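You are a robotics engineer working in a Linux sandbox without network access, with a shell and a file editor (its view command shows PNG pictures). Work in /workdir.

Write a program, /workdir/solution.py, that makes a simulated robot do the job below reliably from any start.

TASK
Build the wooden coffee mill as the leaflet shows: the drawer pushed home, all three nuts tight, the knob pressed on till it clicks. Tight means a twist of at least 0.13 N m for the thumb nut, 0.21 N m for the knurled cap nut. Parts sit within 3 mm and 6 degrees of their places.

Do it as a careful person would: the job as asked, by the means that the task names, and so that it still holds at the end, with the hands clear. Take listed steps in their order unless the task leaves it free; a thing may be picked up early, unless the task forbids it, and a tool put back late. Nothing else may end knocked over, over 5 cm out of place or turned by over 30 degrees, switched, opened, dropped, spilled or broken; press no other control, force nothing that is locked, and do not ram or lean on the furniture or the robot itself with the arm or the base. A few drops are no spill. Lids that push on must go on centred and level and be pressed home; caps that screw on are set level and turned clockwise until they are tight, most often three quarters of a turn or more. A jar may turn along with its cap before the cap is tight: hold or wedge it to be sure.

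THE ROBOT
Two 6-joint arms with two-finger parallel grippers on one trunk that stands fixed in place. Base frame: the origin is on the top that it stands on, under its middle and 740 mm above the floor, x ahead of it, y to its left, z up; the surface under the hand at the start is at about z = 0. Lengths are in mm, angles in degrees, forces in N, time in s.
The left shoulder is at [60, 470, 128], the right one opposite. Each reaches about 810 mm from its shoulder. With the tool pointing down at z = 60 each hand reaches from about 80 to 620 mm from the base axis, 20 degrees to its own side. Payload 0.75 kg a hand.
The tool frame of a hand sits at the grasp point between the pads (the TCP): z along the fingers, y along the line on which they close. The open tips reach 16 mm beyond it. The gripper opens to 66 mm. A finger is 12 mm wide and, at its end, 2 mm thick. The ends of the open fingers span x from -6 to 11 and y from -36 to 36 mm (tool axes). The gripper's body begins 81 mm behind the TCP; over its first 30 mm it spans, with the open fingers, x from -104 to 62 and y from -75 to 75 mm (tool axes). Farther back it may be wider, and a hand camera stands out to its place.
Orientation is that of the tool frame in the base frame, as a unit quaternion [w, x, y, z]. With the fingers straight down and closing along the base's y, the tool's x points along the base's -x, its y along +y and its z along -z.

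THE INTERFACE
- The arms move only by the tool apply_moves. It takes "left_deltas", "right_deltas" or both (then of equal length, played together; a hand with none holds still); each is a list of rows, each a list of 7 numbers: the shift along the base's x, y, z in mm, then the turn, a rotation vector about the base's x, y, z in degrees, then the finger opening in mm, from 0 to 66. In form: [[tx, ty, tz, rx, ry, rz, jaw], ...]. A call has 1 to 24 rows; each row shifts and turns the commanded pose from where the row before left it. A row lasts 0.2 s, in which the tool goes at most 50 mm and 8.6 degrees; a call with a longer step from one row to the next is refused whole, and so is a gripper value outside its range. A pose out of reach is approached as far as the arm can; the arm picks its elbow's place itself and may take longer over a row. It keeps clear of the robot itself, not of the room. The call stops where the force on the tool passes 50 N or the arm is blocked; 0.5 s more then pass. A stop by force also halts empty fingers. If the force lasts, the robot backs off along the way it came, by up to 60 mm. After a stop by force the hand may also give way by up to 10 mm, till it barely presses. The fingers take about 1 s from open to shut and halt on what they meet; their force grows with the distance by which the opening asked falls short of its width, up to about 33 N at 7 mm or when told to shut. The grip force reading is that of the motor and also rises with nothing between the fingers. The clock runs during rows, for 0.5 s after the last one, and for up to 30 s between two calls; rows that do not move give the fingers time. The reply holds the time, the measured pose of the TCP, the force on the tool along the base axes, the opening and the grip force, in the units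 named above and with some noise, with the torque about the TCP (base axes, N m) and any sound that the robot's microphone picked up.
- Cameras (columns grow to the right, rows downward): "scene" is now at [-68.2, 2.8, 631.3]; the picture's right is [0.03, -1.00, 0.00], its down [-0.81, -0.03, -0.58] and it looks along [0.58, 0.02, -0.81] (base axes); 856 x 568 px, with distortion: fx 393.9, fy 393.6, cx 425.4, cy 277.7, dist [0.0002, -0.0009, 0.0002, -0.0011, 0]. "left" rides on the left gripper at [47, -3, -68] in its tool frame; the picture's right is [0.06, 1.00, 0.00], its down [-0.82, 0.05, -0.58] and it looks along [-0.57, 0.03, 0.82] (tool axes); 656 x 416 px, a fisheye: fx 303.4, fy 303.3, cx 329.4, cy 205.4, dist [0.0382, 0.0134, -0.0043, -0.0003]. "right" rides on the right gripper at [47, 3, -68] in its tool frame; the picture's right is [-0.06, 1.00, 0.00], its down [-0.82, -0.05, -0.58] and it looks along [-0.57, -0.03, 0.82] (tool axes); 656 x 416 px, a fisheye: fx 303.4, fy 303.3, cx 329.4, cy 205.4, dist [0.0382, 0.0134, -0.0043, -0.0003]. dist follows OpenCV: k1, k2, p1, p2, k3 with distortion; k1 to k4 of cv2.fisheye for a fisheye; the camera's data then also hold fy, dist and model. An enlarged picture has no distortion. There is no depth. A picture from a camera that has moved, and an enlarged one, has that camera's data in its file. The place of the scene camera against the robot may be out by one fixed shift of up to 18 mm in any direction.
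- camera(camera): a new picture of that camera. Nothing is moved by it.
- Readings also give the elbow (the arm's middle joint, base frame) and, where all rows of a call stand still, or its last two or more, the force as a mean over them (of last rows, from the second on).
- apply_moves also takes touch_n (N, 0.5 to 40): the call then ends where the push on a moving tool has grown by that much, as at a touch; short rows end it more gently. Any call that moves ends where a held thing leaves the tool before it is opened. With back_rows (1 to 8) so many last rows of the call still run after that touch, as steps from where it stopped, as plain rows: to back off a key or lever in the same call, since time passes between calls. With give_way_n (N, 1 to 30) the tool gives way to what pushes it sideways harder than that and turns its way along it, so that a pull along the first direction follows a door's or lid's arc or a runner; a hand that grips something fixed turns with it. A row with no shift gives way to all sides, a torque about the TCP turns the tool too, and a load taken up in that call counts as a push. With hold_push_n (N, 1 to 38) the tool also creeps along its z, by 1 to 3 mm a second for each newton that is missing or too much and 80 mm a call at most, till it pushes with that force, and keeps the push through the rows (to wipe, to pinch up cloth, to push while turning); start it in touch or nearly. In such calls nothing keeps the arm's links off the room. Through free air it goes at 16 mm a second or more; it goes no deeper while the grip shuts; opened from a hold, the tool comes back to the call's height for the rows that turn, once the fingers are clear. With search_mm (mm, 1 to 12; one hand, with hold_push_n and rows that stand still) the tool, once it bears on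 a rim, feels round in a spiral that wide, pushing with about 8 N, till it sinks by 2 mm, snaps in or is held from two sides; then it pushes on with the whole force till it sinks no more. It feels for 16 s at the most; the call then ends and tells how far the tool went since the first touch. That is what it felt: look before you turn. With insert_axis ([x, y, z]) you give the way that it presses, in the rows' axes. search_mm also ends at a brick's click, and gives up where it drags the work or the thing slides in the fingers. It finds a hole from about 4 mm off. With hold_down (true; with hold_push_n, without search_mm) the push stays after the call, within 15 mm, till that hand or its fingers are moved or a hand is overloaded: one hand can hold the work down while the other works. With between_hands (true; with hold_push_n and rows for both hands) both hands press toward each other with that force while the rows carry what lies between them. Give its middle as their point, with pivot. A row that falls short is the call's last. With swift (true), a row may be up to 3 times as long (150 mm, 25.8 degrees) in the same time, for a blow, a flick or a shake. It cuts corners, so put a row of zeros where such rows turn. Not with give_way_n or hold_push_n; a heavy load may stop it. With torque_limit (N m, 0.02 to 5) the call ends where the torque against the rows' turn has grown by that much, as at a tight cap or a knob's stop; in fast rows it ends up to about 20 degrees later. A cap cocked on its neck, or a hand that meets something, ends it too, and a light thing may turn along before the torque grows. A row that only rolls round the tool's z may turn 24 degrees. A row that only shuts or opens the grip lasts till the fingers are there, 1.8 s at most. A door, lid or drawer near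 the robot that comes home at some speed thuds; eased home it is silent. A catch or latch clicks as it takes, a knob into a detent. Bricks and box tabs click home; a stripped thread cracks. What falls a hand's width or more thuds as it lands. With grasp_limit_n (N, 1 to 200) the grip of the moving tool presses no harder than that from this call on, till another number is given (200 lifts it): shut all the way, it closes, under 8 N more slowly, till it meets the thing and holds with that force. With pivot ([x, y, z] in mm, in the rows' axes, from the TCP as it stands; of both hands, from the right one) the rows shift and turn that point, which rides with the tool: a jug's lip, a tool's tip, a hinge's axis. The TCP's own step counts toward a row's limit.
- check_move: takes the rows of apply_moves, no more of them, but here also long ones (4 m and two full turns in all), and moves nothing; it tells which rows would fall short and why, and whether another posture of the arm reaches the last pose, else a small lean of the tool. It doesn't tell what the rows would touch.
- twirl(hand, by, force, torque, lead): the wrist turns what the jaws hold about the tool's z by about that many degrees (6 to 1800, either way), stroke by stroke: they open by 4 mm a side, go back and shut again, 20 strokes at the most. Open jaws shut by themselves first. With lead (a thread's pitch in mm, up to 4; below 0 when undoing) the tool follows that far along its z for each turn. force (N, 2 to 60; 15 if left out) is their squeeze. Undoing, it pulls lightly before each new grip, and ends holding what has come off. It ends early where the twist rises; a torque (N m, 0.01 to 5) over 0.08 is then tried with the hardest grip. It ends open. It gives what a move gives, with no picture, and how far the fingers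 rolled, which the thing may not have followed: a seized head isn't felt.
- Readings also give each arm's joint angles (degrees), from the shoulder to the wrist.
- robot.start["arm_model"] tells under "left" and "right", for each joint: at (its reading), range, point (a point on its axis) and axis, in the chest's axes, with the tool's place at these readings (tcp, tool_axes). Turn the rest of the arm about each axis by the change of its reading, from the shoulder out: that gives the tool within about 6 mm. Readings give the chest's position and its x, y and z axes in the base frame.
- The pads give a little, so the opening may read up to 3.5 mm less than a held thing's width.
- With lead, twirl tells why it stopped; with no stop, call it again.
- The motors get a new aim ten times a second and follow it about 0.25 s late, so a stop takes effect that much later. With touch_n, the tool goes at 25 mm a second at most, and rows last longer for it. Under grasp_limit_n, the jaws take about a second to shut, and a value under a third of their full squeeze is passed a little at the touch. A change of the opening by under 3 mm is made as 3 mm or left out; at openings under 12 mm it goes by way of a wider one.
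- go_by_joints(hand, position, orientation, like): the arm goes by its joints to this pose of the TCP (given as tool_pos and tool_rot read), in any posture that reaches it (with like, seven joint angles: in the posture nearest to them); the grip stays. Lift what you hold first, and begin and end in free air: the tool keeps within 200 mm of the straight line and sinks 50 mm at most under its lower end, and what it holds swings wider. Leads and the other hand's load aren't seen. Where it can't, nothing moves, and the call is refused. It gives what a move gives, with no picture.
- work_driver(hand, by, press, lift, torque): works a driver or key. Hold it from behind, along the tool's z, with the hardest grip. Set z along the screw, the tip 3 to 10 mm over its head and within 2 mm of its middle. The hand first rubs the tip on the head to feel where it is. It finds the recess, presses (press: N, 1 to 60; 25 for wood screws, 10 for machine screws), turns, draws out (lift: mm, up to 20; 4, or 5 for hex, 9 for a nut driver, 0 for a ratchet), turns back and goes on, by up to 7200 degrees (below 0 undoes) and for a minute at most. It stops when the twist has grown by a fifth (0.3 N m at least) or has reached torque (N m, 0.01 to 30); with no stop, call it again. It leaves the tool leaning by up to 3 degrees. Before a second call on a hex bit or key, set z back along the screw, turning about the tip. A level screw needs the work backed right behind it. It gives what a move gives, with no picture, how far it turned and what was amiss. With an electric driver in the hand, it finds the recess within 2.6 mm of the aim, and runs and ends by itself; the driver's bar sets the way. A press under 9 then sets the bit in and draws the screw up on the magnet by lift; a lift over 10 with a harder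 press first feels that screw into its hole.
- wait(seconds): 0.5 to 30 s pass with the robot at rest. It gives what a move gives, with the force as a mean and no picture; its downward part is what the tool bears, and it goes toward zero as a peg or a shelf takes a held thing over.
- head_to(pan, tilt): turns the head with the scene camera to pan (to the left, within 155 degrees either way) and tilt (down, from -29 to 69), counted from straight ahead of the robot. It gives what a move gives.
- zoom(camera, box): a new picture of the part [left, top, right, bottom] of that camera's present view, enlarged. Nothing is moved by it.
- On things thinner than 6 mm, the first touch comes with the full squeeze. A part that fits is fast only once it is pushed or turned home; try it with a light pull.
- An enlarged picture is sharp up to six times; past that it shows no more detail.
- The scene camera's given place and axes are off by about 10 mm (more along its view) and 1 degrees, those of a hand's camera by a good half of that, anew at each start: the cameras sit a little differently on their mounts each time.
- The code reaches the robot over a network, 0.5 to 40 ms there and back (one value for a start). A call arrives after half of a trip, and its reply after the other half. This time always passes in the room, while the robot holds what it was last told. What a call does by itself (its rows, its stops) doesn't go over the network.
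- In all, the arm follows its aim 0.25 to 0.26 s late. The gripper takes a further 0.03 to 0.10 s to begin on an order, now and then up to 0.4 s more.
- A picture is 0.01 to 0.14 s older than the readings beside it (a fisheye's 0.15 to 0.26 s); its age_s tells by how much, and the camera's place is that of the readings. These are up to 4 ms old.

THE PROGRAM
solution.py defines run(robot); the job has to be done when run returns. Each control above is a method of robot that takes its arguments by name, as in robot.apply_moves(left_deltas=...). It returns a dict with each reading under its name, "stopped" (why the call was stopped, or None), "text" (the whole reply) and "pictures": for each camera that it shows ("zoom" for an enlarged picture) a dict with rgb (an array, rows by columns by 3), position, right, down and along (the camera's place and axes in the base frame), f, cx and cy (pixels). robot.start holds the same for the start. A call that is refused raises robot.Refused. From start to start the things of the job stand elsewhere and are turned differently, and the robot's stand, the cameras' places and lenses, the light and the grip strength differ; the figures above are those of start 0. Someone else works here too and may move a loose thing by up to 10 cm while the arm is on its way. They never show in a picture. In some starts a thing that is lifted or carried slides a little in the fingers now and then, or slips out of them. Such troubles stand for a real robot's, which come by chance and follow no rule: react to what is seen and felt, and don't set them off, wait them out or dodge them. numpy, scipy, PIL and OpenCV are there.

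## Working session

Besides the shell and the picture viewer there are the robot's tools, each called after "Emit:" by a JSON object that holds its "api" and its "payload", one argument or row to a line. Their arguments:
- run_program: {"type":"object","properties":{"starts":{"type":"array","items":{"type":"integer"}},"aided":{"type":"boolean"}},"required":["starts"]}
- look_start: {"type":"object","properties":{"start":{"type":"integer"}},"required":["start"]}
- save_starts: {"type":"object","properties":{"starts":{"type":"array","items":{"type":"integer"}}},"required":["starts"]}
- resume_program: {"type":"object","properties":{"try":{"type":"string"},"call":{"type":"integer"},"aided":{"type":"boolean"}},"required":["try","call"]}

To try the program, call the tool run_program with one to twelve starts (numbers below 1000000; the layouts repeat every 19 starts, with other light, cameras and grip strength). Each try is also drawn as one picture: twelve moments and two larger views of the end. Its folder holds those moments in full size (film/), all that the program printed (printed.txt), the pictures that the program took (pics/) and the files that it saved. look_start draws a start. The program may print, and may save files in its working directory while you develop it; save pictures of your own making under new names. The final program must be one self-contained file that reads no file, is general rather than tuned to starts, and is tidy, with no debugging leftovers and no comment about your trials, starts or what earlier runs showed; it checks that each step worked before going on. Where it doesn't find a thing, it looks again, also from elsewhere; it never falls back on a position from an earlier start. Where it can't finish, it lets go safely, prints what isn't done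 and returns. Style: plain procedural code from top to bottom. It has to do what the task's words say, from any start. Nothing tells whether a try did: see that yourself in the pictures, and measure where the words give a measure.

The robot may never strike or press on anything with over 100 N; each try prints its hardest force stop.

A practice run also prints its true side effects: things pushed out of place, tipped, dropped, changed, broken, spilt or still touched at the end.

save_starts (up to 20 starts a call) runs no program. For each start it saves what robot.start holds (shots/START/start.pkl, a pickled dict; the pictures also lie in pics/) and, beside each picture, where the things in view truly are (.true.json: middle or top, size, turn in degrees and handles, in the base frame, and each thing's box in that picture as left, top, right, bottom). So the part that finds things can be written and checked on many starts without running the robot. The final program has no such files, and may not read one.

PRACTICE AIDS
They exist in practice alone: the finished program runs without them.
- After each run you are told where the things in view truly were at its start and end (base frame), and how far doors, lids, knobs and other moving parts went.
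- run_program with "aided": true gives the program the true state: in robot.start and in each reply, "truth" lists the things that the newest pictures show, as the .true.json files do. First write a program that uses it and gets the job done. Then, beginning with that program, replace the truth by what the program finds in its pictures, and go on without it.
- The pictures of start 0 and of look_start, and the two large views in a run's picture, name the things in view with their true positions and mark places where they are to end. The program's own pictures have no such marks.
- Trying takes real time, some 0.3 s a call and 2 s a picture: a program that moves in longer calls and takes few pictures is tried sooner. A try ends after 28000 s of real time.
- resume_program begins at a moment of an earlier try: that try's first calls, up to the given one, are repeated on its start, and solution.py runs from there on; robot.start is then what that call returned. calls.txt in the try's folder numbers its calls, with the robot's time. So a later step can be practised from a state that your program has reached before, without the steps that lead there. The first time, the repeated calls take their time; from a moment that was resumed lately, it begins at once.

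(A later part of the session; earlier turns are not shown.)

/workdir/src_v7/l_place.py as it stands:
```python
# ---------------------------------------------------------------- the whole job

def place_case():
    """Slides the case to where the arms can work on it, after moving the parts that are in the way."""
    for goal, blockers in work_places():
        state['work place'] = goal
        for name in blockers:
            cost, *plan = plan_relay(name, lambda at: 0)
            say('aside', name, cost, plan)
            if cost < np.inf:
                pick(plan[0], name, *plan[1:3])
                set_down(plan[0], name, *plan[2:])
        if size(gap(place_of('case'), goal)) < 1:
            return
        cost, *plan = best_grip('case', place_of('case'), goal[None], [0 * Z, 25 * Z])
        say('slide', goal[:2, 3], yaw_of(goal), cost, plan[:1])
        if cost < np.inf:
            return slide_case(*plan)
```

```bash
cd /workdir && cat src/j_seat.py src/l_place.py
```

```text
# ---------------------------------------------------------------- putting parts into the mill
# Each part's guide, its seat in the guide's frame, and the heights over the seat from which the hand looks.

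CRANK_YAW = 60.0
SEATS = {
    'drawer': ('case', flat(0, -56, 12), ()),
    'shaft': ('case', flat(0, 0, 81, CRANK_YAW), (32, 14)),
    'ring': ('case', flat(0, 0, 88), (114, 18)),
    'hopper': ('case', flat(0, 0, 80), (122, 34)),
    'bridge': ('case', flat(0, 0, 136), (68, 39)),
    'thumb nut 1': ('case', flat(POSTS[0], 0, 146), (36, 17)),
    'thumb nut 2': ('case', flat(POSTS[1], 0, 146), (36, 17)),
    'collar': ('shaft', flat(0, 0, 65), (62,)),
    'wheel': ('shaft', flat(0, 0, 78), (52,)),
    'crank': ('shaft', flat(0, 0, 88), (46, 29)),
    'cap nut': ('shaft', flat(0, 0, 101.2), (36, 17)),
    'knob': ('crank', flat(CRANK_ARM, 0, 9), (42, 23)),
}


def seat_of(name):
    guide, seat, _ = SEATS[name]
    return place_of(guide) @ seat


def in_case(at):
    return inv(place_of('case')) @ at


def mill_solids():
    """The case with the large parts that sit in it, in its own frame, and everything else that may hide them."""
    names = [name for name in ('drawer', 'hopper', 'bridge') if name in state['done']]
    solids = SHAPES['case'] + [body for name in names for body in placed(shape_of(name), things[name]['seat'])]
    return solids, all_but('case', *names)


def all_but(*names):
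    return [body for name in things if name not in names and not missing([name])
            for body in placed(shape_of(name), place_of(name))]


def fit_mill(view, within, turn):
    """Where the case is in a picture, if it has been shifted and turned by so much at most, and how sure that is."""
    case = place_of('case')
    poses = spun(flat(*case[:2, 3], 0, yaw_of(case)), sorted(range(-turn, turn + 1, 7), key=abs))
    solids, others = mill_solids()
    return fit_near(solids, poses, view, within, (30, 30, 2, 0.4, 0.4, 10), others)


def see_mill(views, within=8):
    """Corrects the belief of where the case stands."""
    solids, others = mill_solids()
    fits = [fit_near(solids, [place_of('case')], views[0], within, (8, 8, 2, 0.4, 0.4, 4), others)]
    if fits[0][1] < ENOUGH:
        fits.append(fit_mill(views[0], 40, 42))
    at, share = refine(solids, surest(fits)[0], views, (2, 2, 2, 0.4, 0.4, 1), others, (0.8, 0.5, 0.4))
    if share < 0.12:
        raise Failed('the case is not where it was')
    note_place('case', at=at)


def find_mill():
    """Finds the case again, where it may have been shifted and turned."""
    for hand in lookouts(carry(place_of('case'), 70 * Z), 250, 4, (15, 0, 30)):
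        view = hand_view(hand)
        at, share = surest([fit_mill(view, 35, 42), fit_mill(view, 120, 84)])
        if share > ENOUGH:
            return note_place('case', at=at)
    raise Failed('the case is nowhere to be seen')


def see_seated(name, view, spread=(1, 1, 0.2, 0.5, 0.5, 6), within=2.0, yaws=(0,)):
    at, share = fit_near(shape_of(name), spun(place_of(name), yaws), view, within, spread, all_but(name))
    if share > 0.12:
        note_place(name, seat=in_case(at))
    return share


def sight(hand, name):
    """Looks at the held part and at where it is to go."""
    guide = SEATS[name][0]
    points = dots_of(name)
    if guide != 'case':
        points = np.vstack([points, carry(seat_of(name), [[0, 0, -10], [0, 0, 20]])])
    close, whole = hand_view(hand, points, 10), hand_view(hand)
    see_in_hand(hand, name, close, 3)
    see_mill([whole, close])
    if guide != 'case':
        see_seated(guide, close)


def lower_onto(hand, name, planned, heights, lowest=0.0):
    """Lines the held part up over its seat, with a look from each of these heights, and lowers it."""
    def aim(height):
        return lifted(tool_for(name, alike(name, seat_of(name), planned)), height)

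    if size(gap(tool_now(hand), aim(heights[0]))) > 12:
        travel(hand, aim(heights[0] + 3))
    for height in heights:
        creep(hand, aim(height), -Z, 4.0, 25.0, 12.0)
        sight(hand, name)
    creep(hand, aim(heights[-1] - 3), -Z, 2.0)
    settle(hand, aim(heights[-1] - 3))
    creep(hand, aim(lowest), -Z, longest=6.0)


def height_of(name):
    """How high a part is over its seat."""
    return carry(inv(seat_of(name)), place_of(name)[:3, 3])[2]


def drawer_at(out, height=0.0):
    return seat_of('drawer') @ pose((0, -out, height))


def plan_for(name, at):
    """The best way to bring a part from this place into the mill."""
    if name == 'drawer':
        outward = -place_of('case')[:3, 1]
        return best_grip(name, at, drawer_at(32)[None], [0 * Z, 35 * outward, 70 * outward, 75 * outward + 25 * Z],
                         lambda grip: grip[1, 0] < 0)
    backs = [height * Z for height in np.linspace(3, SEATS[name][2][0] + 6, 4)]
    return best_grip(name, at, turned_ways(name, seat_of(name)), backs,
                     lambda grip: 'nut' not in name or grip[2, 2] < -0.999, carry(place_of('case'), 110 * Z))


def plan_relay(name, onward):
    """The best way to set a part down elsewhere. onward gives the cost of going on from a place."""
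    at = place_of(name)
    spots, tight = free_spots(name)
    far = from_shoulders(spots)
    giver = from_shoulders(at[:3, 3]).argmin()
    plans = [(np.inf,)]
    for taker in np.argsort(from_shoulders(seat_of(name)[:3, 3] if name == 'drawer' else state['work place'][:3, 3])):
        costs = (tight + np.linalg.norm(spots - at[:3, 3], axis=1) / 400 + beyond(far[giver], 480, 645)
                 + beyond(far[taker], 470, 555) + beyond(-far.min(0), -260, -180))
        for _ in range(3):
            spot = spots[costs.argmin()]
            if costs.min() >= min(plan[0] for plan in plans) - 2:
                break
            turns = (0,) if things[name]['kind'] not in PERIOD else range(0, PERIOD[things[name]['kind']], 60)
            goals = [turned_ways(name, flat(*spot, yaw_of(at) + turn)) for turn in turns]
            if tilt_of(at) > 20:
                goals += [nudge(at, [*(spot - at[:3, 3])[:2], 0, 0, 0, turn])[None] for turn in range(0, 360, 60)]
            for ways in goals:
                cost, *plan = best_grip(name, at, ways, [3 * Z, 30 * Z, 60 * Z])
                if cost + costs.min() < min(plan[0] for plan in plans):
                    plans.append((cost + costs.min() + onward(plan[-1]), *plan))
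            costs[np.linalg.norm(spots - spot, axis=1) < 60] = np.inf
    return min(plans, key=lambda plan: plan[0])


def take(name):
    """Takes a part up so that it can go into the mill, if need be by way of another place on the table."""
    if name == 'ring':
        for hand in lookouts(place_of(name)[:3, 3], 170, 2, (15, 0, 30)):
            see_on_table(hand, name, 20)
    plan = plan_for(name, place_of(name))
    if plan[0] > 8:
        cost, hand, grip, width, at = (*plan_relay(name, lambda at: plan_for(name, at)[0]), 0, 0, 0, 0)[:5]
        say('relay', name, plan[0], cost, hand, at)
        if cost + (10 if name == 'shaft' else 2) < plan[0]:
            pick(hand, name, grip, width)
            set_down(hand, name, at)
            plan = plan_for(name, place_of(name))
    if plan[0] == np.inf:
        raise Failed(f'no grip brings the {name} into the mill')
    cost, hand, grip, width, goal = plan
    say('=====', name, cost, hand, 'pitch', 180 - tilt_of(grip))
    pick(hand, name, grip, width)
    return hand, goal


def look_at_seat(name):
    """Looks from the side whether a part is at its seat or over it. Returns its pose, if it is."""
    seat = inv(place_of('case')) @ seat_of(name)
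    dots = carry(seat, all_dots(shape_of(name)))
    yaws = FACETS.get(things[name]['kind'], {'shaft': range(-30, 30, 10), 'crank': range(-9, 10, 3)}.get(name, [0]))
    shifts = np.arange(0, 90, 1.5)[:, None] * -Y if name == 'drawer' else np.arange(0, 22, 1.5)[:, None] * Z
    spread = (0.7, 3, 0.7, 1, 1, 1) if name == 'drawer' else (0.7, 0.7, 3, 3, 3, 10)
    for hand in lookouts(carry(place_of('case'), dots[dots[:, 2] > dots[:, 2].max() - 20].mean(0)), 180, 4, (36, 24, 12)):
        close = hand_view(hand, carry(place_of('case'), dots), 22)
        see_mill([hand_view(hand), close], 15)
        poses = [place_of('case') @ pose(shift) @ T for shift in shifts for T in spun(seat, yaws)]
        at, share = fit_among(shape_of(name), poses, close, 0.8, spread, all_but(name))
        say('SEAT', name, round(share, 2), gap(np.eye(4), inv(seat_of(name)) @ at))
        if share > ENOUGH:
            return at


def check_seat(name):
    """Makes sure that a part is home. If it isn't, notes where it has stuck."""
    at = look_at_seat(name)
    if at is None:
        note_lost(name)
        raise Failed(f'the {name} is not at its seat')
    miss = gap(np.eye(4), inv(seat_of(name)) @ at)
    short = -miss[1] if name == 'drawer' else miss[2]
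    if short > (2.0 if name == 'drawer' else 3.5) or size(miss[3:5]) > 6:
        note_place(name, **({'seat': in_case(at)} if name in FASTENED else {'at': at}))
        raise Failed(f'the {name} is not home')
    note_place(name, seat=in_case(seat_of(name) @ flat(0, 0, 0, miss[5] * (name in ('shaft', 'crank')))))


ENGAGED = {'shaft': 3, 'ring': 3, 'hopper': 8, 'bridge': 10, 'collar': 12, 'wheel': 4, 'crank': 5, 'knob': 11}
FASTENED = ('drawer', 'thumb nut 1', 'thumb nut 2', 'cap nut', 'knob')


def work_in(hand, name, planned):
    """Turns a perched part to and fro about its axis under a light push, till it sinks."""
    def aim(height, turn):
        return tool_for(name, alike(name, seat_of(name), planned) @ flat(0, 0, height, turn))

    perched = height_of(name)
    glide(hand, aim(perched - 6, 0), 2.0)
    for turn in (1.5, 3, 4.5, 2, 0, -1.5, -3, -4.5, -6, -7.5, -4, 0, 4, 6, 7.5):
        glide(hand, aim(height_of(name), turn), 2.0)
        say('work in', turn, height_of(name))
        if height_of(name) < perched - 2.5:
            return creep(hand, aim(0, turn), -Z, longest=6.0)
    relax(hand)


def slide_on(name):
    hand, goal = take(name)
    for attempt in range(3):
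        lower_onto(hand, name, goal, SEATS[name][2][-1 if attempt else 0:])
        if height_of(name) > ENGAGED[name]:
            checkpoint('perched')
            work_in(hand, name, goal)
        sight(hand, name)
        say('rel', gap(seat_of(name), alike(name, place_of(name), seat_of(name))))
        if height_of(name) < ENGAGED[name]:
            break
        rise(hand, 12)
    else:
        raise Failed(f'the {name} does not go on')
    let_go(hand, name, seat=in_case(alike(name, seat_of(name), place_of(name))))
    back_off(hand, 30)


def fingertips(hand, point, backs, pitches=PITCHES):
    """The easiest pose with the shut fingertips at this point, coming in through these shifts, and its cost."""
    poses = np.array([pointing(point, yaw, pitch) @ pose(-TIP) for yaw in ROUND for pitch in pitches])
    costs = mill_effort(hand, np.stack([pose(back) @ poses for back in backs], 1), 0.0)
    return costs.min(), hand, poses[costs.argmin()]


def drawer_out():
    return -carry(inv(seat_of('drawer')), place_of('drawer')[:3, 3])[1]


def put_drawer():
    hand, _ = take('drawer')
    travel(hand, tool_for('drawer', drawer_at(112, 22)))
    for _ in range(3):
        sight(hand, 'drawer')
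        glide(hand, tool_for('drawer', drawer_at(102, 6)), 5.0)
        sight(hand, 'drawer')
        inward = place_of('case')[:3, 1]
        settle(hand, tool_for('drawer', drawer_at(96, 4.5)), Z, 1.2)
        creep(hand, tool_for('drawer', drawer_at(95.5, -1.5)), -Z, give=4.0)
        creep(hand, tool_for('drawer', drawer_at(80, -1)), inward, 3.0, 6.0, 5.0)
        sight(hand, 'drawer')
        if drawer_out() < 89:
            break
        glide(hand, tool_for('drawer', drawer_at(108, 3)), 5.0)
    else:
        raise Failed('the drawer does not go into its opening')
    creep(hand, tool_for('drawer', drawer_at(32)), inward, 3.0)
    sight(hand, 'drawer')
    let_go(hand, 'drawer', seat=in_case(drawer_at(drawer_out())))
    rise(hand, 40)


def push_drawer():
    inward, out = place_of('case')[:3, 1], drawer_out()
    before = carry(drawer_at(out), (0, -56, 9))
    cost, hand, T = min((fingertips(hand, before, [0 * Z, 40 * Z, 5 * inward]) for hand in HANDS), key=lambda plan: plan[0])
    if cost == np.inf:
        raise Failed('no hand gets in front of the drawer')
    free = clearance(pair(FINGERS, 0), T[None], placed(SHAPES['drawer'], drawer_at(out)))[0]
    park(other(hand))
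    state['jaw'][hand] = 0
    travel(hand, lifted(T, 40))
    creep(hand, T, -Z)
    creep(hand, pose((min(26, free + 14) + out + 2) * inward) @ T, inward, longest=6.0)
    glide(hand, pose(-20 * inward) @ tool_now(hand))
    rise(hand, 60)
# ---------------------------------------------------------------- the whole job

def shift_case():
    """Slides the case to a handier place, after moving the parts that are in the way. False if there is none."""
    for goal, blockers in work_places():
        state['work place'] = goal
        for name in blockers:
            cost, *plan = plan_relay(name, lambda at: 0)
            say('aside', name, cost, plan[:1])
            if cost < np.inf:
                hand, grip, width, at = plan
                pick(hand, name, grip, width)
                set_down(hand, name, at)
        if size(gap(place_of('case'), goal)) < 1:
            break
        cost, *plan = best_grip('case', place_of('case'), goal[None], [0 * Z, 25 * Z])
        say('slide', goal[:2, 3], yaw_of(goal), 'from', place_of('case')[:2, 3], yaw_of(place_of('case')), cost, plan[:1])
        if cost < np.inf:
            slide_case(*plan)
            say('slid', gap(goal, place_of('case')), 'pitch', 180 - tilt_of(plan[1]))
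            return True
    return False


def place_case():
    for _ in range(3):
        if not shift_case():
            break
    state['work place'] = place_of('case')


def do_step(name):
    begun = 'seat' in things[name]
    if name in ('drawer', 'shaft') and not begun:
        place_case()
    if name == 'drawer':
        if not begun:
            put_drawer()
        push_drawer()
    elif name == 'knob':
        if not begun:
            put_knob()
        if not state['clicked']:
            press_knob()
        turn_crank(CRANK_YAW, 2.5)
    elif name in FASTENED:
        screw_on(name)
    elif not begun:
        slide_on(name)
    check_seat(name)


def put_aside(hand, name):
    """Sets a held part down on a free spot nearby, upright if it is held so."""
    at = place_of(name)
    spots, costs = free_spots(name)
    costs += np.linalg.norm(spots - at[:3, 3], axis=1) / 300 + beyond(from_shoulders(spots)[HANDS.index(hand)], 450, 600)
    kind, spot = things[name]['kind'], spots[costs.argmin()]
    goals = [T for tilt in RESTS.get(kind, [0, 90]) for rest in rests(kind, spot, tilt)[:1]
             for turn in ROUND for T in turned_ways(name, nudge(rest, [0, 0, 0, 0, 0, turn]))]
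    tools = tool_for(name, np.array(goals))
    costs = strain(hand, tools) + np.array([tilt_of(T) for T in goals]) / 3 + 30 * np.abs(tools[:, 2, 1])
    best = np.argsort(costs)[:60]
    costs = costs[best] + np.minimum(mill_effort(hand, tools[best, None], loose_for(reading(hand, 'finger_gap'))), 200)
    set_down(hand, name, goals[best[costs.argmin()]])


def free_hand(hand):
    """Empties the hand safely, and takes it out of the way."""
    name = held_by(hand)
    if name == 'case':
        let_go(hand, name, at=flat(*place_of(name)[:2, 3], 0, yaw_of(place_of(name))))
    elif name:
        try:
            if reading(hand, 'finger_gap') < 5:
                see_in_hand(hand, name, hand_view(hand))
        except Failed:
            note_lost(name)
        else:
            if name == 'drawer' and size(gap(drawer_at(drawer_out()), place_of(name))) < 12 and drawer_out() < 100:
                glide(hand, tool_for(name, drawer_at(110, 2)), 5.0)
            rise(hand, 20)
            put_aside(hand, name)
    if reading(hand, 'finger_gap') > 3 and not state['jaw'][hand]:
        set_jaw(hand, loose_for(reading(hand, 'finger_gap') + 2))
    if clearance(hand_solids(opening_of(hand)), tool_now(hand)[None], solids_around() + TABLE)[0] < 20:
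        back_off(hand, 50)


def recover(name):
    """After a mishap: frees the hands, and finds out where the mill and the part in question are now."""
    for hand in HANDS:
        free_hand(hand)
    if 'trying' in state:
        key, tool = state.pop('trying')
        state['tried'].setdefault(key, []).append(tool)
    find_mill()
    if 'crank' in state['done']:
        see_crank()
    part = state.get('handled', name)
    if part == 'case':
        return
    near = things[part]['near'] if missing([part]) else place_of(part)[:3, 3]
    if 'at' in things[part]:
        try:
            for hand in lookouts(near, 220, 1):
                return see_on_table(hand, part, 15)
        except Failed:
            pass
    note_place(part, near=near)
    by_seat = part == name and size((near - seat_of(part)[:3, 3])[:2]) < 120 and near[2] > seat_of(part)[2, 3] - 6
    at = look_at_seat(part) if by_seat else None
    if at is None:
        search([part], near * [1, 1, 0])
    else:
        note_place(part, seat=in_case(at))


def run(robot):
    state.update(robot=robot, reading=robot.start, head=np.eye(4), clicked=False, done=[], tried={})
    learn_arms(robot.start)
    try:
        survey()
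        checkpoint('surveyed')
        build()
    except (Failed, robot.Refused) as trouble:
        print(f'Stopped: {trouble}. Not done:', ', '.join(name for name in SEATS if name not in state['done']))
    for hand in HANDS:
        try:
            free_hand(hand)
            park(hand)
        except (Failed, robot.Refused) as trouble:
            print(f'The {hand} hand is not clear: {trouble}')


def build():
    for name in SEATS:
        attempt = 0
        while name not in state['done']:
            try:
                if attempt:
                    recover(name)
                do_step(name)
                state['done'].append(name)
                state.pop('handled', None)
                checkpoint(name)
            except Failed as trouble:
                attempt += 1
                if attempt == 6:
                    raise
                print(f'Trying again, as {trouble}.')
                checkpoint('failed')
```

```bash
cd /workdir && cat src/k_nuts.py exp/debug.py exp/full.py ed.py lg.py cp.py
```

```text
# ---------------------------------------------------------------- the nuts

STROKE = 163.0  # the wrist rolls from this far one way to this far the other
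THREAD = 1.2
NUT_OPENING = 34.5
TWIST = {'thumb nut': 0.33, 'cap nut': 0.42}  # what the wrist should read; its friction is part of that


def roll_to(hand, angle, **options):
    return roll(hand, angle - angles_now(hand)[5], **options)


def twist_of(hand):
    return -np.array(reading(hand, 'ft_torque')) @ tool_now(hand)[:3, 2]


def see_nut(hand, name):
    close = hand_view(hand, dots_of(name), 25)
    see_mill([hand_view(hand), close])
    if see_seated(name, close, (0.7, 0.7, 2, 1, 1, 20), 3, FACETS[things[name]['kind']]) < 0.12:
        raise Failed(f'the {name} is not on its thread')
    say('nut', gap(seat_of(name), place_of(name)))


def centre_on(hand, name, within, pad=0.0):
    """Sets the open fingers round the nut, with its axis this far along their pads."""
    T = pointing(place_of(name)[:3, 3] * [1, 1, 0] + (seat_of(name)[2, 3] + 4 + TIP[2]) * Z,
                 bearing(-tool_now(hand)[:3, 0])) @ pose(-pad * X)
    miss = gap(T, tool_now(hand))
    say('off', miss)
    if size(miss[:2]) > within or not -2.5 < miss[2] < 2.5 + 0.7 * height_of(name):
        settle(hand, T, within=1.0)
        relax(hand)
        say('off', gap(T, tool_now(hand)))


def start_nut(name):
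    """Sets a nut on the end of its thread. Returns the hand, which still holds it."""
    hand, _ = take(name)
    goal = min(turned_ways(name, seat_of(name)), key=lambda at: abs(angles_for(hand, tool_for(name, at))[5] + 150))
    for attempt in range(3):
        lower_onto(hand, name, goal, SEATS[name][2][-1 if attempt else 0:], 2.0)
        sight(hand, name)
        miss, held = gap(seat_of(name), place_of(name)), things[name]['held'][1]
        say('rel', gap(seat_of(name), alike(name, place_of(name), seat_of(name))), 'held', held[:3, 3], tilt_of(held))
        if size(miss[:2]) < 2.8:
            note_place(name, seat=in_case(lifted(seat_of(name), miss[2])))
            if size(held[:2, 3]) > 2.5 or tilt_of(held) < 175:
                let_go(hand, name, seat=things[name]['seat'])
                centre_on(hand, name, 0.0)
            return hand
        rise(hand, 12)
    raise Failed(f'the {name} does not go on its thread')


def run_down(hand, name):
    """Turns a nut down its thread, stroke by stroke, till it bears."""
    for _ in range(14):
        if state['jaw'][hand]:
            centre_on(hand, name, 2.0)
            set_jaw(hand, 0, grasp_limit_n=15)
        before, height = angles_now(hand)[5], height_of(name)
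        stopped = roll_to(hand, STROKE, torque_limit=0.1)['stopped']
        set_jaw(hand, NUT_OPENING)
        note_place(name, seat=in_case(lifted(seat_of(name), max(0, height - THREAD * (angles_now(hand)[5] - before) / 360))))
        roll_to(hand, -STROKE)
        see_nut(hand, name)
        if stopped and height_of(name) < 4.5:
            return
    raise Failed(f'the {name} does not run down its thread')


def tighten(hand, name):
    wanted = TWIST[things[name]['kind']]
    for _ in range(6):
        centre_on(hand, name, 1.2, 2.0)
        set_jaw(hand, 0, grasp_limit_n=200)
        firm, twists = reading(hand, 'finger_gap'), [0.0]
        while twists[-1] < wanted and angles_now(hand)[5] < STROKE - 10 and reading(hand, 'finger_gap') > firm - 2:
            roll(hand, 8, 4.1)
            twists.append(twist_of(hand))
        say('twists', np.array(twists))
        roll(hand, -3)
        set_jaw(hand, NUT_OPENING)
        if twists[-1] >= wanted:
            return
        roll_to(hand, -STROKE)
        see_nut(hand, name)
    raise Failed(f'the {name} does not get tight')


def reach_nut(hand, name, wrist):
    """Brings the open fingers down round a nut on its thread, with the wrist rolled this far."""
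    def aim(height):
        at = place_of(name)[:3, 3]
        return pointing(at + (height + 4 + TIP[2]) * Z, bearing(at - state['shoulder'][hand]) - wrist)

    park(other(hand))
    state['jaw'][hand] = NUT_OPENING
    travel(hand, aim(30))
    see_nut(hand, name)
    creep(hand, aim(0), -Z, 2.0)
    centre_on(hand, name, 1.5)


def brace(hand, name, spots, pitches):
    """Brings the shut fingertips to the handiest of these spots, clear of the other hand that is to turn the nut.

    A spot is a point in the case's frame, the side from which the fingers come, and a cost.
    """
    case = place_of('case')
    ways = [(pointing(point, side + 180, pitch), cost) for point, side, cost in spots for pitch in pitches]
    rolls = np.array(spun(np.eye(4), ROUND)) @ pose(-TIP)
    poses, costs = np.concatenate([case @ T @ rolls for T, _ in ways]), np.repeat([cost for _, cost in ways], len(rolls))
    costs = costs + poor_sight(hand, poses @ pose(-50 * Z), carry(case, 110 * Z))
    swept = [lathe([(0, 0), (28, 0), (32, 17), (70, 77), (112, 100), (112, 212), (0, 212)], seat_of(name), spacing=8)]
    for some in np.array_split(np.argsort(costs + strain(hand, poses))[:4000], 8):
        totals = costs[some] + mill_effort(hand, np.stack([poses[some], poses[some] @ pose(-50 * Z)], 1), 0.0)
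        totals += beyond(-clearance(hand_solids(0), poses[some], swept), -22, -12)
        if totals.min() < np.inf:
            break
    else:
        raise Failed('the other hand does not reach the mill')
    T = in_case(poses[some[totals.argmin()]])
    say('bar', totals.min(), angles_for(hand, case @ T), 180 - tilt_of(case @ T), T[:3, 3])
    travel(hand, case @ T @ pose(-50 * Z))
    see_mill([hand_view(hand)], 15)
    set_jaw(hand, 0)
    T = place_of('case') @ T
    creep(hand, T, T[:3, 2], 2.0, 25.0)
    note_place('case', at=case)


def bar_crank(hand):
    """Sets the fingers in the crank's way, so that the shaft can't turn along with the cap nut."""
    crank = things['crank']['seat']
    spots = [(carry(crank, 5 * Z) + 70 * heading(side), side, 0.0) for side in ROUND if abs(wrap(side - yaw_of(crank))) > 30]
    brace(hand, 'cap nut', spots, (55, 62, 70, 78))


def hold_case(hand, name):
    """Presses on the case's top, so that the case can't turn along with a thumb nut. A corner holds worst."""
    points = [(i * x, j * y, 86) for x, y in ((12, 47), (33, 46), (49, 44), (51, 25)) for i in (-1, 1) for j in (-1, 1)]
    spots = [(point, bearing(point) + side, min(map(abs, point)) / 22) for point in points for side in range(-60, 61, 20)]
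    brace(hand, name, spots, (42, 50, 58, 66))
    creep(hand, lifted(tool_now(hand), -14), -Z, give=3.0)
    bear_down(hand, angles_now(hand), 16)


def unbrace(hand):
    bear_down(hand, angles_now(hand), 0)
    relax(hand)
    back_off(hand, 60)


def note_crank(yaw):
    """Notes which way the crank points in the case's frame; the shaft and the knob turn with it."""
    note_place('shaft', seat=SEATS['shaft'][1] @ flat(0, 0, 0, yaw - CRANK_YAW))
    for name in ('crank', 'knob'):
        if 'seat' in things[name]:
            note_place(name, seat=in_case(seat_of(name)))


def see_crank():
    """Finds which way the crank points."""
    for hand in lookouts(seat_of('crank')[:3, 3]):
        view = hand_view(hand)
        see_mill([view], 20)
        poses = [seat_of('crank') @ flat(0, 0, 0, yaw) for yaw in range(0, 360, 3)]
        solids = SHAPES['crank'] + placed(SHAPES['knob'], SEATS['knob'][1]) * ('seat' in things['knob'])
        at, share = fit_among(solids, poses, view, 2.0, (0.5, 0.5, 0.5, 0.7, 0.7, 6), solids_around('crank', 'knob'))
        say('crank', share, yaw_of(at), yaw_of(in_case(at)))
        if share > 0.14:
            return note_crank(yaw_of(in_case(at)))
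    raise Failed('the crank is not where it was')


def turn_crank(yaw, within):
    """Turns the shaft by the tight cap nut till the crank points this way in the case's frame."""
    hand = nearer_hand(seat_of('crank')[:3, 3])
    for _ in range(4):
        see_crank()
        turn = wrap(yaw_of(things['crank']['seat']) - yaw)
        if abs(turn) < within:
            return
        reach_nut(hand, 'cap nut', -turn / 2)
        set_jaw(hand, 0, grasp_limit_n=15)
        roll(hand, turn, 6.0)
        set_jaw(hand, NUT_OPENING, grasp_limit_n=200)
        note_crank(yaw)
        rise(hand, 30)
    raise Failed('the crank does not turn')


def corner_toward(hand):
    """The way, in the case's frame, to that corner of its base which is nearest to the hand's shoulder."""
    toward = bearing(carry(inv(place_of('case')), state['shoulder'][hand]))
    return toward - wrap(toward - 45, 90)


def screw_on(name):
    if 'seat' in things[name]:
        hand = nearer_hand(seat_of(name)[:3, 3])
        reach_nut(hand, name, -150)
    else:
        hand = start_nut(name)
    if name == 'cap nut':
        bar_crank(other(hand))
    else:
        hold_case(other(hand), name)
    try:
        run_down(hand, name)
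        tighten(hand, name)
    finally:
        unbrace(other(hand))
    rise(hand, 50)
    if name == 'cap nut':
        park(other(hand))
        see_crank()


def put_knob():
    hand = nearer_hand(place_of('knob')[:3, 3])
    if plan_for('knob', place_of('knob'))[0] > 8:
        turn_crank(corner_toward(hand), 10)
    state['clicked'] = False
    slide_on('knob')


def press_knob():
    """Presses harder and harder till the knob clicks. It is over a corner of the base then, so the mill won't tip."""
    hand = nearer_hand(seat_of('crank')[:3, 3])
    turn_crank(corner_toward(hand), 8)

    def aim(height):
        return pointing(carry(seat_of('knob'), (KNOB_HEIGHT + height) * Z), bearing(-T[:3, 0])) @ pose(-TIP)

    cost, _, T = fingertips(hand, carry(seat_of('knob'), (KNOB_HEIGHT + 4) * Z), [0 * Z, 25 * Z], [0])
    if cost == np.inf:
        raise Failed('no hand gets over the knob')
    travel(hand, aim(28))
    close = hand_view(hand, dots_of('knob'), 20)
    see_mill([hand_view(hand), close])
    see_seated('crank', close)
    set_jaw(hand, 0)
    creep(hand, aim(8), -Z, 2.0)
    settle(hand, aim(8))
    creep(hand, aim(-6), -Z, give=3.0)
    angles = angles_now(hand)
    say('contact', gap(aim(0), tool_now(hand)))
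    for force in range(4, 53, 4):
        if bear_down(hand, angles, force)['stopped'] or state['clicked']:
            break
    say('pressed', force, gap(tool_at(hand, angles), tool_now(hand)))
    bear_down(hand, angles, 0)
    relax(hand)
    rise(hand, 30)
    if not state['clicked']:
        raise Failed('the knob does not click')
import pickle,time,copy
from PIL import Image
np.set_printoptions(precision=2,suppress=True,linewidth=200)
DBG=dict(n=0,views=[],t0=time.time(),calls=[],truth={})
LOG=open('log.txt','w')
def say(*a): _print(f"[{DBG['n']}]",*a,file=LOG,flush=True)
_print=print
def print(*a): say('PRINT',*a); _print(f"[{DBG['n']}]",*a)
_ask=ask
def ask(control,**k):
    t=time.time(); r=_ask(control,**k); DBG['n']+=1; DBG.setdefault('times',[]).append((DBG['n'],control,time.time()-t,r.get('clock')))
    for t in r.get('truth',[]) if isinstance(r.get('truth'),list) else []: DBG['truth'][t['name']]=t; DBG['truths']=[u for u in DBG.get('truths',[]) if u['name']!=t['name'] or t['name']=='thumb nut' and size(np.subtract(u['centre'],t['centre']))>15]+[t]
    DBG['calls'].append((DBG['n'],control,k,{a:b for a,b in r.items() if a not in('pictures','text','truth')}))
    if 'left_tool_pos' in r and control!='camera': DBG['lastmove']=DBG['n']-DBG.get('skew',0)
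    if r['stopped']: say('STOPPED',control,r['stopped'])
    extra=[l for l in r['text'].split('\n') if l.split(':')[0] not in robot_keys()]
    if extra and control not in('zoom','camera'): say('TEXT',' | '.join(extra)[:400])
    return r
def robot_keys(): return {'clock','chest position','chest axes','head pan, tilt',''}|{f'{h}_{k}' for h in HANDS for k in('tool_pos','tool_rot','ft_force','ft_torque','finger_gap','grip_force','joint angles','elbow','mean force')}|{f"{h} joints allow a turn about the tool's z of" for h in HANDS}
def keep(v,hand):
    if 'n' in v: return v
    v['n']=DBG['n']; v['hand']=hand; hand=hand if hand in HANDS else 'left'
    DBG['views'].append(dict({k:v[k] for k in('at','f','centre','fisheye','n','hand')},jpg=cv2.imencode('.jpg',v['rgb'],[1,97,cv2.IMWRITE_JPEG_SAMPLING_FACTOR,cv2.IMWRITE_JPEG_SAMPLING_FACTOR_444])[1],q=angles_now(hand),tool=tool_now(hand),gap=reading(hand,'finger_gap'),things=copy.deepcopy(things),fits=[]))
    return v
_hand_view=hand_view
def hand_view(hand,*a,**k): return keep(_hand_view(hand,*a,**k),hand)
_zoom_in=zoom_in
def zoom_in(w,*a,**k): return keep(_zoom_in(w,*a,**k),w['camera'])
_fit_among=fit_among
def fit_among(solids,T,view,*a,**k):
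    r=_fit_among(solids,T,view,*a,**k); kind=next((n for n,s in SHAPES.items() if s[0] is solids[0]),'mix')
    for v in DBG['views'][-3:]:
        if view.get('n')==v['n']: v['fits'].append((kind,r[0],r[1],T[0]))
    return r
_fit_near=fit_near
def fit_near(solids,T,view,*a,**k):
    t=time.time(); r=_fit_near(solids,T,view,*a,**k); T=T[0]; kind=next((n for n,s in SHAPES.items() if s is solids),'mix')
    say('fit',kind,'share %.2f'%r[1],'moved',gap(T,r[0]),'%.1fs'%(time.time()-t))
    for v in DBG['views'][-3:]:
        if view.get('n')==v['n']: v['fits'].append((kind,r[0],r[1],T))
    return r
def dump():
    pickle.dump(dict(views=DBG['views'],calls=DBG['calls'],times=DBG.get('times'),things=things,state={k:v for k,v in state.items() if k not in('robot','reading','lens','scene')}),open('log.pkl','wb'))
    print('real time',round(time.time()-DBG['t0']),{c:(sum(t[1]==c for t in DBG['times']),round(sum(t[2] for t in DBG['times'] if t[1]==c))) for c in {t[1] for t in DBG.get('times',[])}},'began',time.strftime('%X',time.gmtime(DBG['t0'])))
TRUE={'mill case':'case','burr shaft':'shaft','ring burr':'ring','mill hopper':'hopper','bearing bridge':'bridge','nylon collar':'collar','notched wheel':'wheel','mill crank':'crank','mill drawer':'drawer','thumb nut':'thumb nut','knurled cap nut':'cap nut','crank knob':'knob','shaft block':'block','leaflet':'leaflet'}
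def from_truth(truth):
    z0=next(t['foot_top_z'][0] for t in truth if t['name']=='mill case'); out={}
    for t in truth:
        kind=TRUE[t['name']]; name=kind
        if kind=='thumb nut': name='thumb nut 2' if 'thumb nut 1' in out else 'thumb nut 1'
        d=all_dots(SHAPES[kind]); mid=(d.min(0)+d.max(0))/2
        T=flat(*(np.array(t['centre'])-[0,0,z0]),t['yaw'])
        if kind in('thumb nut','cap nut'): T=T@flat(0,0,0,12)
        if kind=='wheel': T=T@flat(0,0,0,-4)
        if kind=='knob': T=T@pose(turn=(0,-82,0))
        if kind=='block' and t['tilt']==90: T=T@pose(turn=(90,0,0))
        out[name]=dict(kind=kind,at=T@pose(-mid))
    return out
def begin(robot):
    state.update(robot=robot,reading=robot.start); learn_arms(robot.start)
    things.update(from_truth(robot.start['truth']))
    for hand in HANDS: calibrate_mount(hand,robot.start['pictures'][hand]); say(hand,'mount',state['mount'][hand][:3,3])
    for hand in HANDS: relax(hand)
def checkpoint(tag=''):
    pickle.dump(dict(things=things,state={k:v for k,v in state.items() if k not in('robot','reading')}),open(f'cp{DBG["n"]}.pkl','wb')); say('CHECKPOINT',tag,'resume at',DBG.get('lastmove'),round(state['reading']['clock'],1))
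def restore(robot,run,n,call=None):
    import glob
    d=pickle.load(open(f'/workdir/runs/{run}/cp{n}.pkl','rb')); things.update(d['things']); state.update(d['state'],robot=robot,reading=robot.start); DBG['n']=call or n; state.setdefault('slack',{h:np.zeros(6) for h in HANDS})
_play=play
def play(hand,rows,**k):
    a=tool_now(hand); r=_play(hand,rows,**k)
    if DBG.get('verbose',True): say('  move',hand,len(rows),'cmd',np.sum(rows,0)[:3],'got',gap(a,tool_now(hand))[:3],'at',tool_now(hand)[:3,3],'F',np.array(reading(hand,'ft_force')),'gap',reading(hand,'finger_gap'),k or '')
    return r
_roll=roll
def roll(hand,angle,*a,**k):
    v=DBG.get('verbose',True); DBG['verbose']=False; r=_roll(hand,angle,*a,**k); DBG['verbose']=v
    say('  roll',round(angle),'q',angles_now(hand),'at',tool_now(hand)[:3,3],'F',reading(hand,'ft_force'),'T',reading(hand,'ft_torque'),reading(hand,'finger_gap'),reading(hand,'grip_force')); return r
def truth_find(name):
    T=from_truth(list(DBG['truth'].values())) if 'nut' not in name or 'cap' in name else None
    r=ask('camera',camera='scene'); T=from_truth(r['truth']+([] if any(t['name']=='mill case' for t in r['truth']) else [DBG['truth']['mill case']]))
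    c=[t['at'] for t in T.values() if t['kind']==things[name]['kind']]
    if c: note_place(name,at=min(c,key=lambda at:size(at[:3,3]-place_of(name)[:3,3]))); say('truth_find',name,place_of(name)[:3,3])
def again(f,*a):
    for k in range(3):
        try: return f(*a)
        except Failed as e:
            say('FAILED',e)
            if 'is not where' not in str(e) or 'case' in str(e): raise
            for h in HANDS: park(h)
            truth_find(str(e)[4:].split(' is not')[0])
_fit_at=fit_at
def fit_at(view,kind,spot,*a):
    r=_fit_at(view,kind,spot,*a); say('FIT_AT',view['camera'],kind,spot[:2],'%.2f'%r[0],r[1][:3,3],round(tilt_of(r[1]))); return r
_run=run
def run(robot):
  try: _run(robot)
  except Exception:
    import traceback; print(traceback.format_exc()[-700:])
  finally: checkpoint(); dump()
_survey=survey
def survey():
    _survey()
    if 'mill case' not in DBG['truth']: return
    TR=from_truth(DBG['truths']); K=TR['case']['at']@inv(place_of('case')); out=[]
    for n,t in things.items():
        if 'at' not in t: out.append(n+' MISSING'); continue
        mid=all_dots(shape_of(n)).mean(0); e=min([size(carry(v['at'],mid)-carry(t['at'],mid)) for v in TR.values() if v['kind']==t['kind']] or [-1])
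        if e>6: out.append(f'{n} {e:.0f}')
    print('survey off:',out,'case',gap(TR['case']['at'],place_of('case'))[[0,1,5]],round(time.time()-DBG['t0']),'s')
def sub(path, old, new, cnt=1):
    path='/workdir/'+path; s=open(path).read(); assert old in s,(path,old); open(path,'w').write(s.replace(old,new,cnt))
def redef(path, name, new):
    import re
    path='/workdir/'+path; s=open(path).read(); a=s.index(f'def {name}('); m=re.search(r'\n\n\n(?=\S)',s[a:]); b=a+m.start() if m else len(s.rstrip('\n'))
    open(path,'w').write(s[:a]+new.strip('\n')+s[b:] if new else s[:a]+s[b+3:])
# lg.py run_start from to [regex] : compact log lines
import sys,glob,re
r,_,s=sys.argv[1].partition('_'); a,b=int(sys.argv[2]),int(sys.argv[3]); pat=sys.argv[4] if len(sys.argv)>4 else '.'
for d in sorted(glob.glob(f'/workdir/runs/{int(r):03d}_start{s or "*"}')):
  if not s: print('==',d.split('start')[1])
  for l in open(d+'/log.txt'):
    m=re.match(r'\[(\d+)\]',l)
    if m and a<=int(m[1])<=b and re.search(pat,l):
        l=re.sub(r'\[([-\d. e+]+ [-\d. e+]*)\]',lambda m:'['+' '.join(('%.1f'%float(x)).replace('.0','').replace('0.','.',abs(float(x))<.95) if abs(float(x))<20 else '%.0f'%float(x) for x in m[1].split())+']',l)
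        print(re.sub(' +',' ',l.strip())[:200])
exec(open('/workdir/dev.py').read())
import copy
def say(*a): print(*a)
def checkpoint(*a): pass
def at_cp(run,n):
    d=pickle.load(open(rundir(run)+f'/cp{n}.pkl','rb')); things.clear(); state.clear(); things.update(d['things']); state.update(d['state'])
    state['reading']=[c[3] for c in logof(run)['calls'] if c[0]<=n and 'left_tool_pos' in c[3]][-1]
def plot(extra=(),out='m.png'):
    im=np.full((900,1300,3),255,np.uint8); P=lambda p:(int(650-p[1]),int(700-p[0]))
    cv2.polylines(im,[np.array([P(p) for p in state['table'][:,0]])],True,(0,200,0))
    for c,S in [((0,0,0),solids_around()+ROBOT)]+[((255,0,0),e) for e in extra]:
        for p in all_dots(S): cv2.circle(im,P(p),0,c)
    for n in things:
        if 'at' in things[n]: cv2.putText(im,n,P(place_of(n)[:3,3]+[0,-20,0]),0,.5,(0,0,255))
    Image.fromarray(im).resize((975,675),Image.LANCZOS).save(out)
```

```bash
cd /workdir && df -h . | tail -1; python3 lg.py 32_3 440 720 'PRINT|STOPPED|TEXT|nut |bar|twists|CHECK|fit (case|mix)|=====|rel' | cut -c1-170 | head -150
```

```text
/dev/vda        252G   16G   66G  20% /
[448] fit mix share 0.36 moved [1.7 -2.9 -.4 -.2 -.1 -1] 0.6s
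[448] fit thumb nut share 0.45 moved [.2 .5 .5 -0 .3 28] 0.3s
[448] nut [.2 .5 5.4 -0 .3 28]
[454] fit mix share 0.39 moved [0 -1.1 -.6 -0 .1 -.2] 0.6s
[454] fit thumb nut share 0.45 moved [-0 .5 .2 -0 -0 25] 0.3s
[454] nut [0 .5 4.5 -0 -0 25]
[460] fit mix share 0.37 moved [-1 -1.1 -.3 -0 -0 .2] 0.6s
[460] fit thumb nut share 0.44 moved [.1 .5 .2 0 .5 7.6] 0.3s
[460] nut [.1 .5 3.6 0 .5 7.6]
[471] fit mix share 0.38 moved [.3 -.2 0 -0 .1 .2] 0.6s
[471] fit thumb nut share 0.45 moved [.1 .5 0 0 .1 14.5] 0.3s
[471] nut [.1 .5 2.6 0 .1 14.5]
[477] fit mix share 0.38 moved [-.1 -.3 -.4 -.1 .1 .1] 0.7s
[477] fit thumb nut share 0.41 moved [.1 .5 .2 .1 .2 19.6] 0.3s
[477] nut [.1 .5 1.8 .1 .2 19.6]
[483] fit mix share 0.37 moved [.6 -0 -.2 0 0 .2] 0.6s
[483] fit thumb nut share 0.42 moved [.1 .4 .2 .1 .2 24] 0.3s
[483] nut [.1 .4 .9 .1 .2 24]
[487] STOPPED apply_moves stopped in row 13 (left hand): the torque grew by the amount asked; the commanded pose is now the measured one
[487] TEXT stopped in row 13 (left hand): the torque grew by the amount asked; the commanded pose is now the measured one
[492] fit mix share 0.07 moved [12.5 7.8 -0.9 .1 .1 1.9] 0.7s
[492] fit mix share 0.31 moved [31 11.8 -.1 -.1 -.1 1.7] 2.4s
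[492] fit thumb nut share 0.00 moved [0 0 0 0 0 0] 0.0s
[495] PRINT Trying again, as the thumb nut 1 is not on its thread.
[495] CHECKPOINT failed resume at 495 826.0
[500] fit mix share 0.34 moved [.1 -1.2 -.1 .2 0 -.1] 2.4s
[500] fit mix share 0.34 moved [.1 -1.2 -.1 .2 0 -.1] 2.8s
[503] fit mix share 0.34 moved [-.2 -.2 .3 .1 0 0] 0.6s
[503] SEAT thumb nut 1 0.44 [-.1 1 .3 -.5 -.2 8.4]
[506] fit mix share 0.39 moved [.2 .9 -.1 -.4 -0 -.3] 0.7s
[506] fit thumb nut share 0.43 moved [-.1 -1.8 -.2 .9 .1 -.1] 0.3s
[506] nut [-.4 -.8 .1 .4 -.1 8.3]
[509] bar 2.7853859678348294 [51 47 60 46 72 52] 41.38746555156263 [20 -57 96]
[511] fit mix share 0.30 moved [-.3 -.7 -1.2 .1 .4 -.6] 0.7s
[520] STOPPED apply_moves stopped in row 2 (left hand): the torque grew by the amount asked; the commanded pose is now the measured one
[520] TEXT stopped in row 2 (left hand): the torque grew by the amount asked; the commanded pose is now the measured one
[525] fit mix share 0.31 moved [2.3 -3.7 -.8 .1 -0 -2.3] 0.6s
[525] fit thumb nut share 0.44 moved [-.3 -1.8 .4 .2 .3 18.1] 0.3s
[525] nut [-.3 -1.8 .5 .2 .3 18.1]
[529] twists [0 .4]
[541] fit mix share 0.36 moved [-2.4 6.4 -.1 .3 .2 1.2] 0.6s
[541] SEAT thumb nut 1 0.47 [-.2 .6 0 -.1 -.3 11.3]
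[541] CHECKPOINT thumb nut 1 resume at 539 904.9
[541] ===== thumb nut 2 0.048674384074917504 left pitch 0.0
[543] fit thumb nut share 0.36 moved [1.8 -.7 1.9 .1 -0 30] 0.4s
[545] fit thumb nut share 0.40 moved [-.5 -.2 -.7 -0 .1 .1] 0.4s
[551] fit thumb nut share 0.38 moved [.4 -.1 .5 -.1 -.3 -.1] 0.3s
[555] fit thumb nut share 0.36 moved [0 -0 0 0 -0 .1] 0.2s
[555] fit mix share 0.34 moved [-1 .1 -.7 .1 .1 -.2] 0.6s
[559] fit thumb nut share 0.37 moved [0 -0 0 -0 -.1 -.1] 0.2s
[559] fit mix share 0.32 moved [.2 .6 -.2 .1 -0 .1] 0.6s
[570] fit thumb nut share 0.39 moved [0 0 0 -0 -.1 -.1] 0.2s
[570] fit mix share 0.36 moved [.6 -.1 -0 0 -0 -.1] 0.6s
[570] rel [-.3 .4 7 -.4 -.4 -0] held [-1.4 .1 15.7] 179.37258637610927
[570] bar 3.024538531504453 [82 36 80 -46 50 -78] 42.069921066173805 [-24 -50 96]
[573] fit mix share 0.28 moved [-1 .8 -.2 .3 .1 .1] 0.7s
[586] fit mix share 0.31 moved [-3.1 -2.5 .2 -.1 .1 -.3] 0.7s
[586] fit thumb nut share 0.46 moved [-.2 .4 .2 -.2 -.6 -17.2] 0.3s
[586] nut [-.1 .4 6.1 -.2 -.6 -17.2]
[594] fit mix share 0.32 moved [-.1 -.9 .8 -.4 -0 .1] 0.7s
[594] fit thumb nut share 0.41 moved [-.1 -.9 -.8 0 -.1 16.8] 0.3s
[594] nut [-.1 -.8 4.2 0 -.1 16.8]
[600] fit mix share 0.33 moved [-.2 .3 -.5 0 -0 0] 0.7s
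[600] fit thumb nut share 0.40 moved [-.2 -.8 .2 .3 -.1 -7.1] 0.3s
[600] nut [-.2 -.8 3.2 .3 -.1 -7.1]
[606] fit mix share 0.35 moved [.1 -.4 -0 .1 -0 .3] 0.7s
[606] fit thumb nut share 0.45 moved [-.2 -.8 .2 .3 .1 28] 0.3s
[606] nut [-.2 -.8 2.3 .3 .1 28]
[612] fit mix share 0.34 moved [-.3 .2 -.1 .1 0 -.3] 0.7s
[612] fit thumb nut share 0.42 moved [-.1 -.8 .2 .4 -.1 3.9] 0.3s
[612] nut [-.1 -.8 1.4 .4 -.1 3.9]
[618] fit mix share 0.35 moved [-.1 .3 -.2 .1 -0 -.3] 0.6s
[618] fit thumb nut share 0.43 moved [-0 -.8 .4 .4 -.4 8.2] 0.3s
[618] nut [-0 -.8 .7 .4 -.4 8.2]
[620] STOPPED apply_moves stopped in row 12 (left hand): the torque grew by the amount asked; the commanded pose is now the measured one
[620] TEXT stopped in row 12 (left hand): the torque grew by the amount asked; the commanded pose is now the measured one
[625] fit mix share 0.36 moved [.3 .2 -.1 .1 -0 -.1] 0.6s
[625] fit thumb nut share 0.41 moved [.1 -.7 .3 .4 -.6 16.6] 0.3s
[625] nut [.1 -.7 .3 .4 -.6 16.6]
[637] twists [0 .2 .2 .2 .3 .2 .2 .2 .3 .5]
[649] fit mix share 0.07 moved [-8.3 7.4 -0 0 -.2 -3.8] 0.8s
[649] fit mix share 0.10 moved [17.9 44 -.3 -.1 0 3.5] 1.6s
[649] PRINT Trying again, as the case is not where it was.
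[649] CHECKPOINT failed resume at 647 1080.7
[651] fit mix share 0.05 moved [14.9 41 1.2 .1 -0 15.9] 2.3s
[651] fit mix share 0.14 moved [18.1 48 1 .1 .1 22] 2.9s
[653] fit mix share 0.13 moved [20 50 2.7 .1 -.1 -52] 2.3s
[653] fit mix share 0.29 moved [17.8 47 -1 .1 -.3 -63] 3.0s
[656] fit mix share 0.31 moved [-.4 .7 1.2 .3 .2 -.1] 0.4s
[656] SEAT thumb nut 2 0.48 [-0 .2 -.4 .1 -.1 15.4]
[660] fit mix share 0.42 moved [-.3 .8 -1.4 -.1 .1 -.3] 0.7s
[660] fit thumb nut share 0.46 moved [-.5 -.5 .7 -.1 0 .2] 0.3s
[660] nut [-.3 -.4 .3 -.1 -.1 15.6]
[663] bar 3.655254569191082 [86 52 52 -41 64 -83] 42.00187950548215 [-15.8 -59 96]
[666] fit mix share 0.35 moved [-.1 .8 -1.2 .1 .2 .2] 0.6s
[675] STOPPED apply_moves stopped in row 3 (left hand): the torque grew by the amount asked; the commanded pose is now the measured one
[675] TEXT stopped in row 3 (left hand): the torque grew by the amount asked; the commanded pose is now the measured one
[680] fit mix share 0.32 moved [-1.8 -0 .4 .5 -.3 .8] 0.7s
[680] fit thumb nut share 0.41 moved [.2 .6 -.1 -.7 -.4 15] 0.3s
[680] nut [.2 .6 .2 -.7 -.4 15]
[691] twists [0 .2 .2 .2 .3 .2 .2 .3 .3]
[704] fit mix share 0.07 moved [-6.7 -10.8 -.4 .1 -0 2.1] 1.0s
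[704] fit mix share 0.10 moved [43 -.2 -.8 0 .1 .3] 1.4s
[704] PRINT Trying again, as the case is not where it was.
[704] CHECKPOINT failed resume at 702 1178.4
[706] fit mix share 0.12 moved [49 1.1 -1 -.2 0 22] 2.1s
[706] fit mix share 0.28 moved [48 3.3 -.4 .1 .1 -61] 2.7s
[709] fit mix share 0.30 moved [-.3 -.2 .8 -0 -.3 .4] 0.4s
[709] SEAT thumb nut 2 0.46 [-.6 -.3 .9 -.3 -.4 14.2]
[712] fit mix share 0.45 moved [-.4 .1 -.6 -.3 .1 -.4] 0.6s
[712] fit thumb nut share 0.44 moved [.4 -1.4 1 .4 .3 .6] 0.2s
[712] nut [.4 -.8 2 .1 .8 14.8]
[715] bar 7.184781848976162 [46 61 44 63 67 99] 57.261343230592374 [21 59 92]
[717] fit mix share 0.36 moved [-2 -.5 0 .5 .5 .2] 0.5s
```

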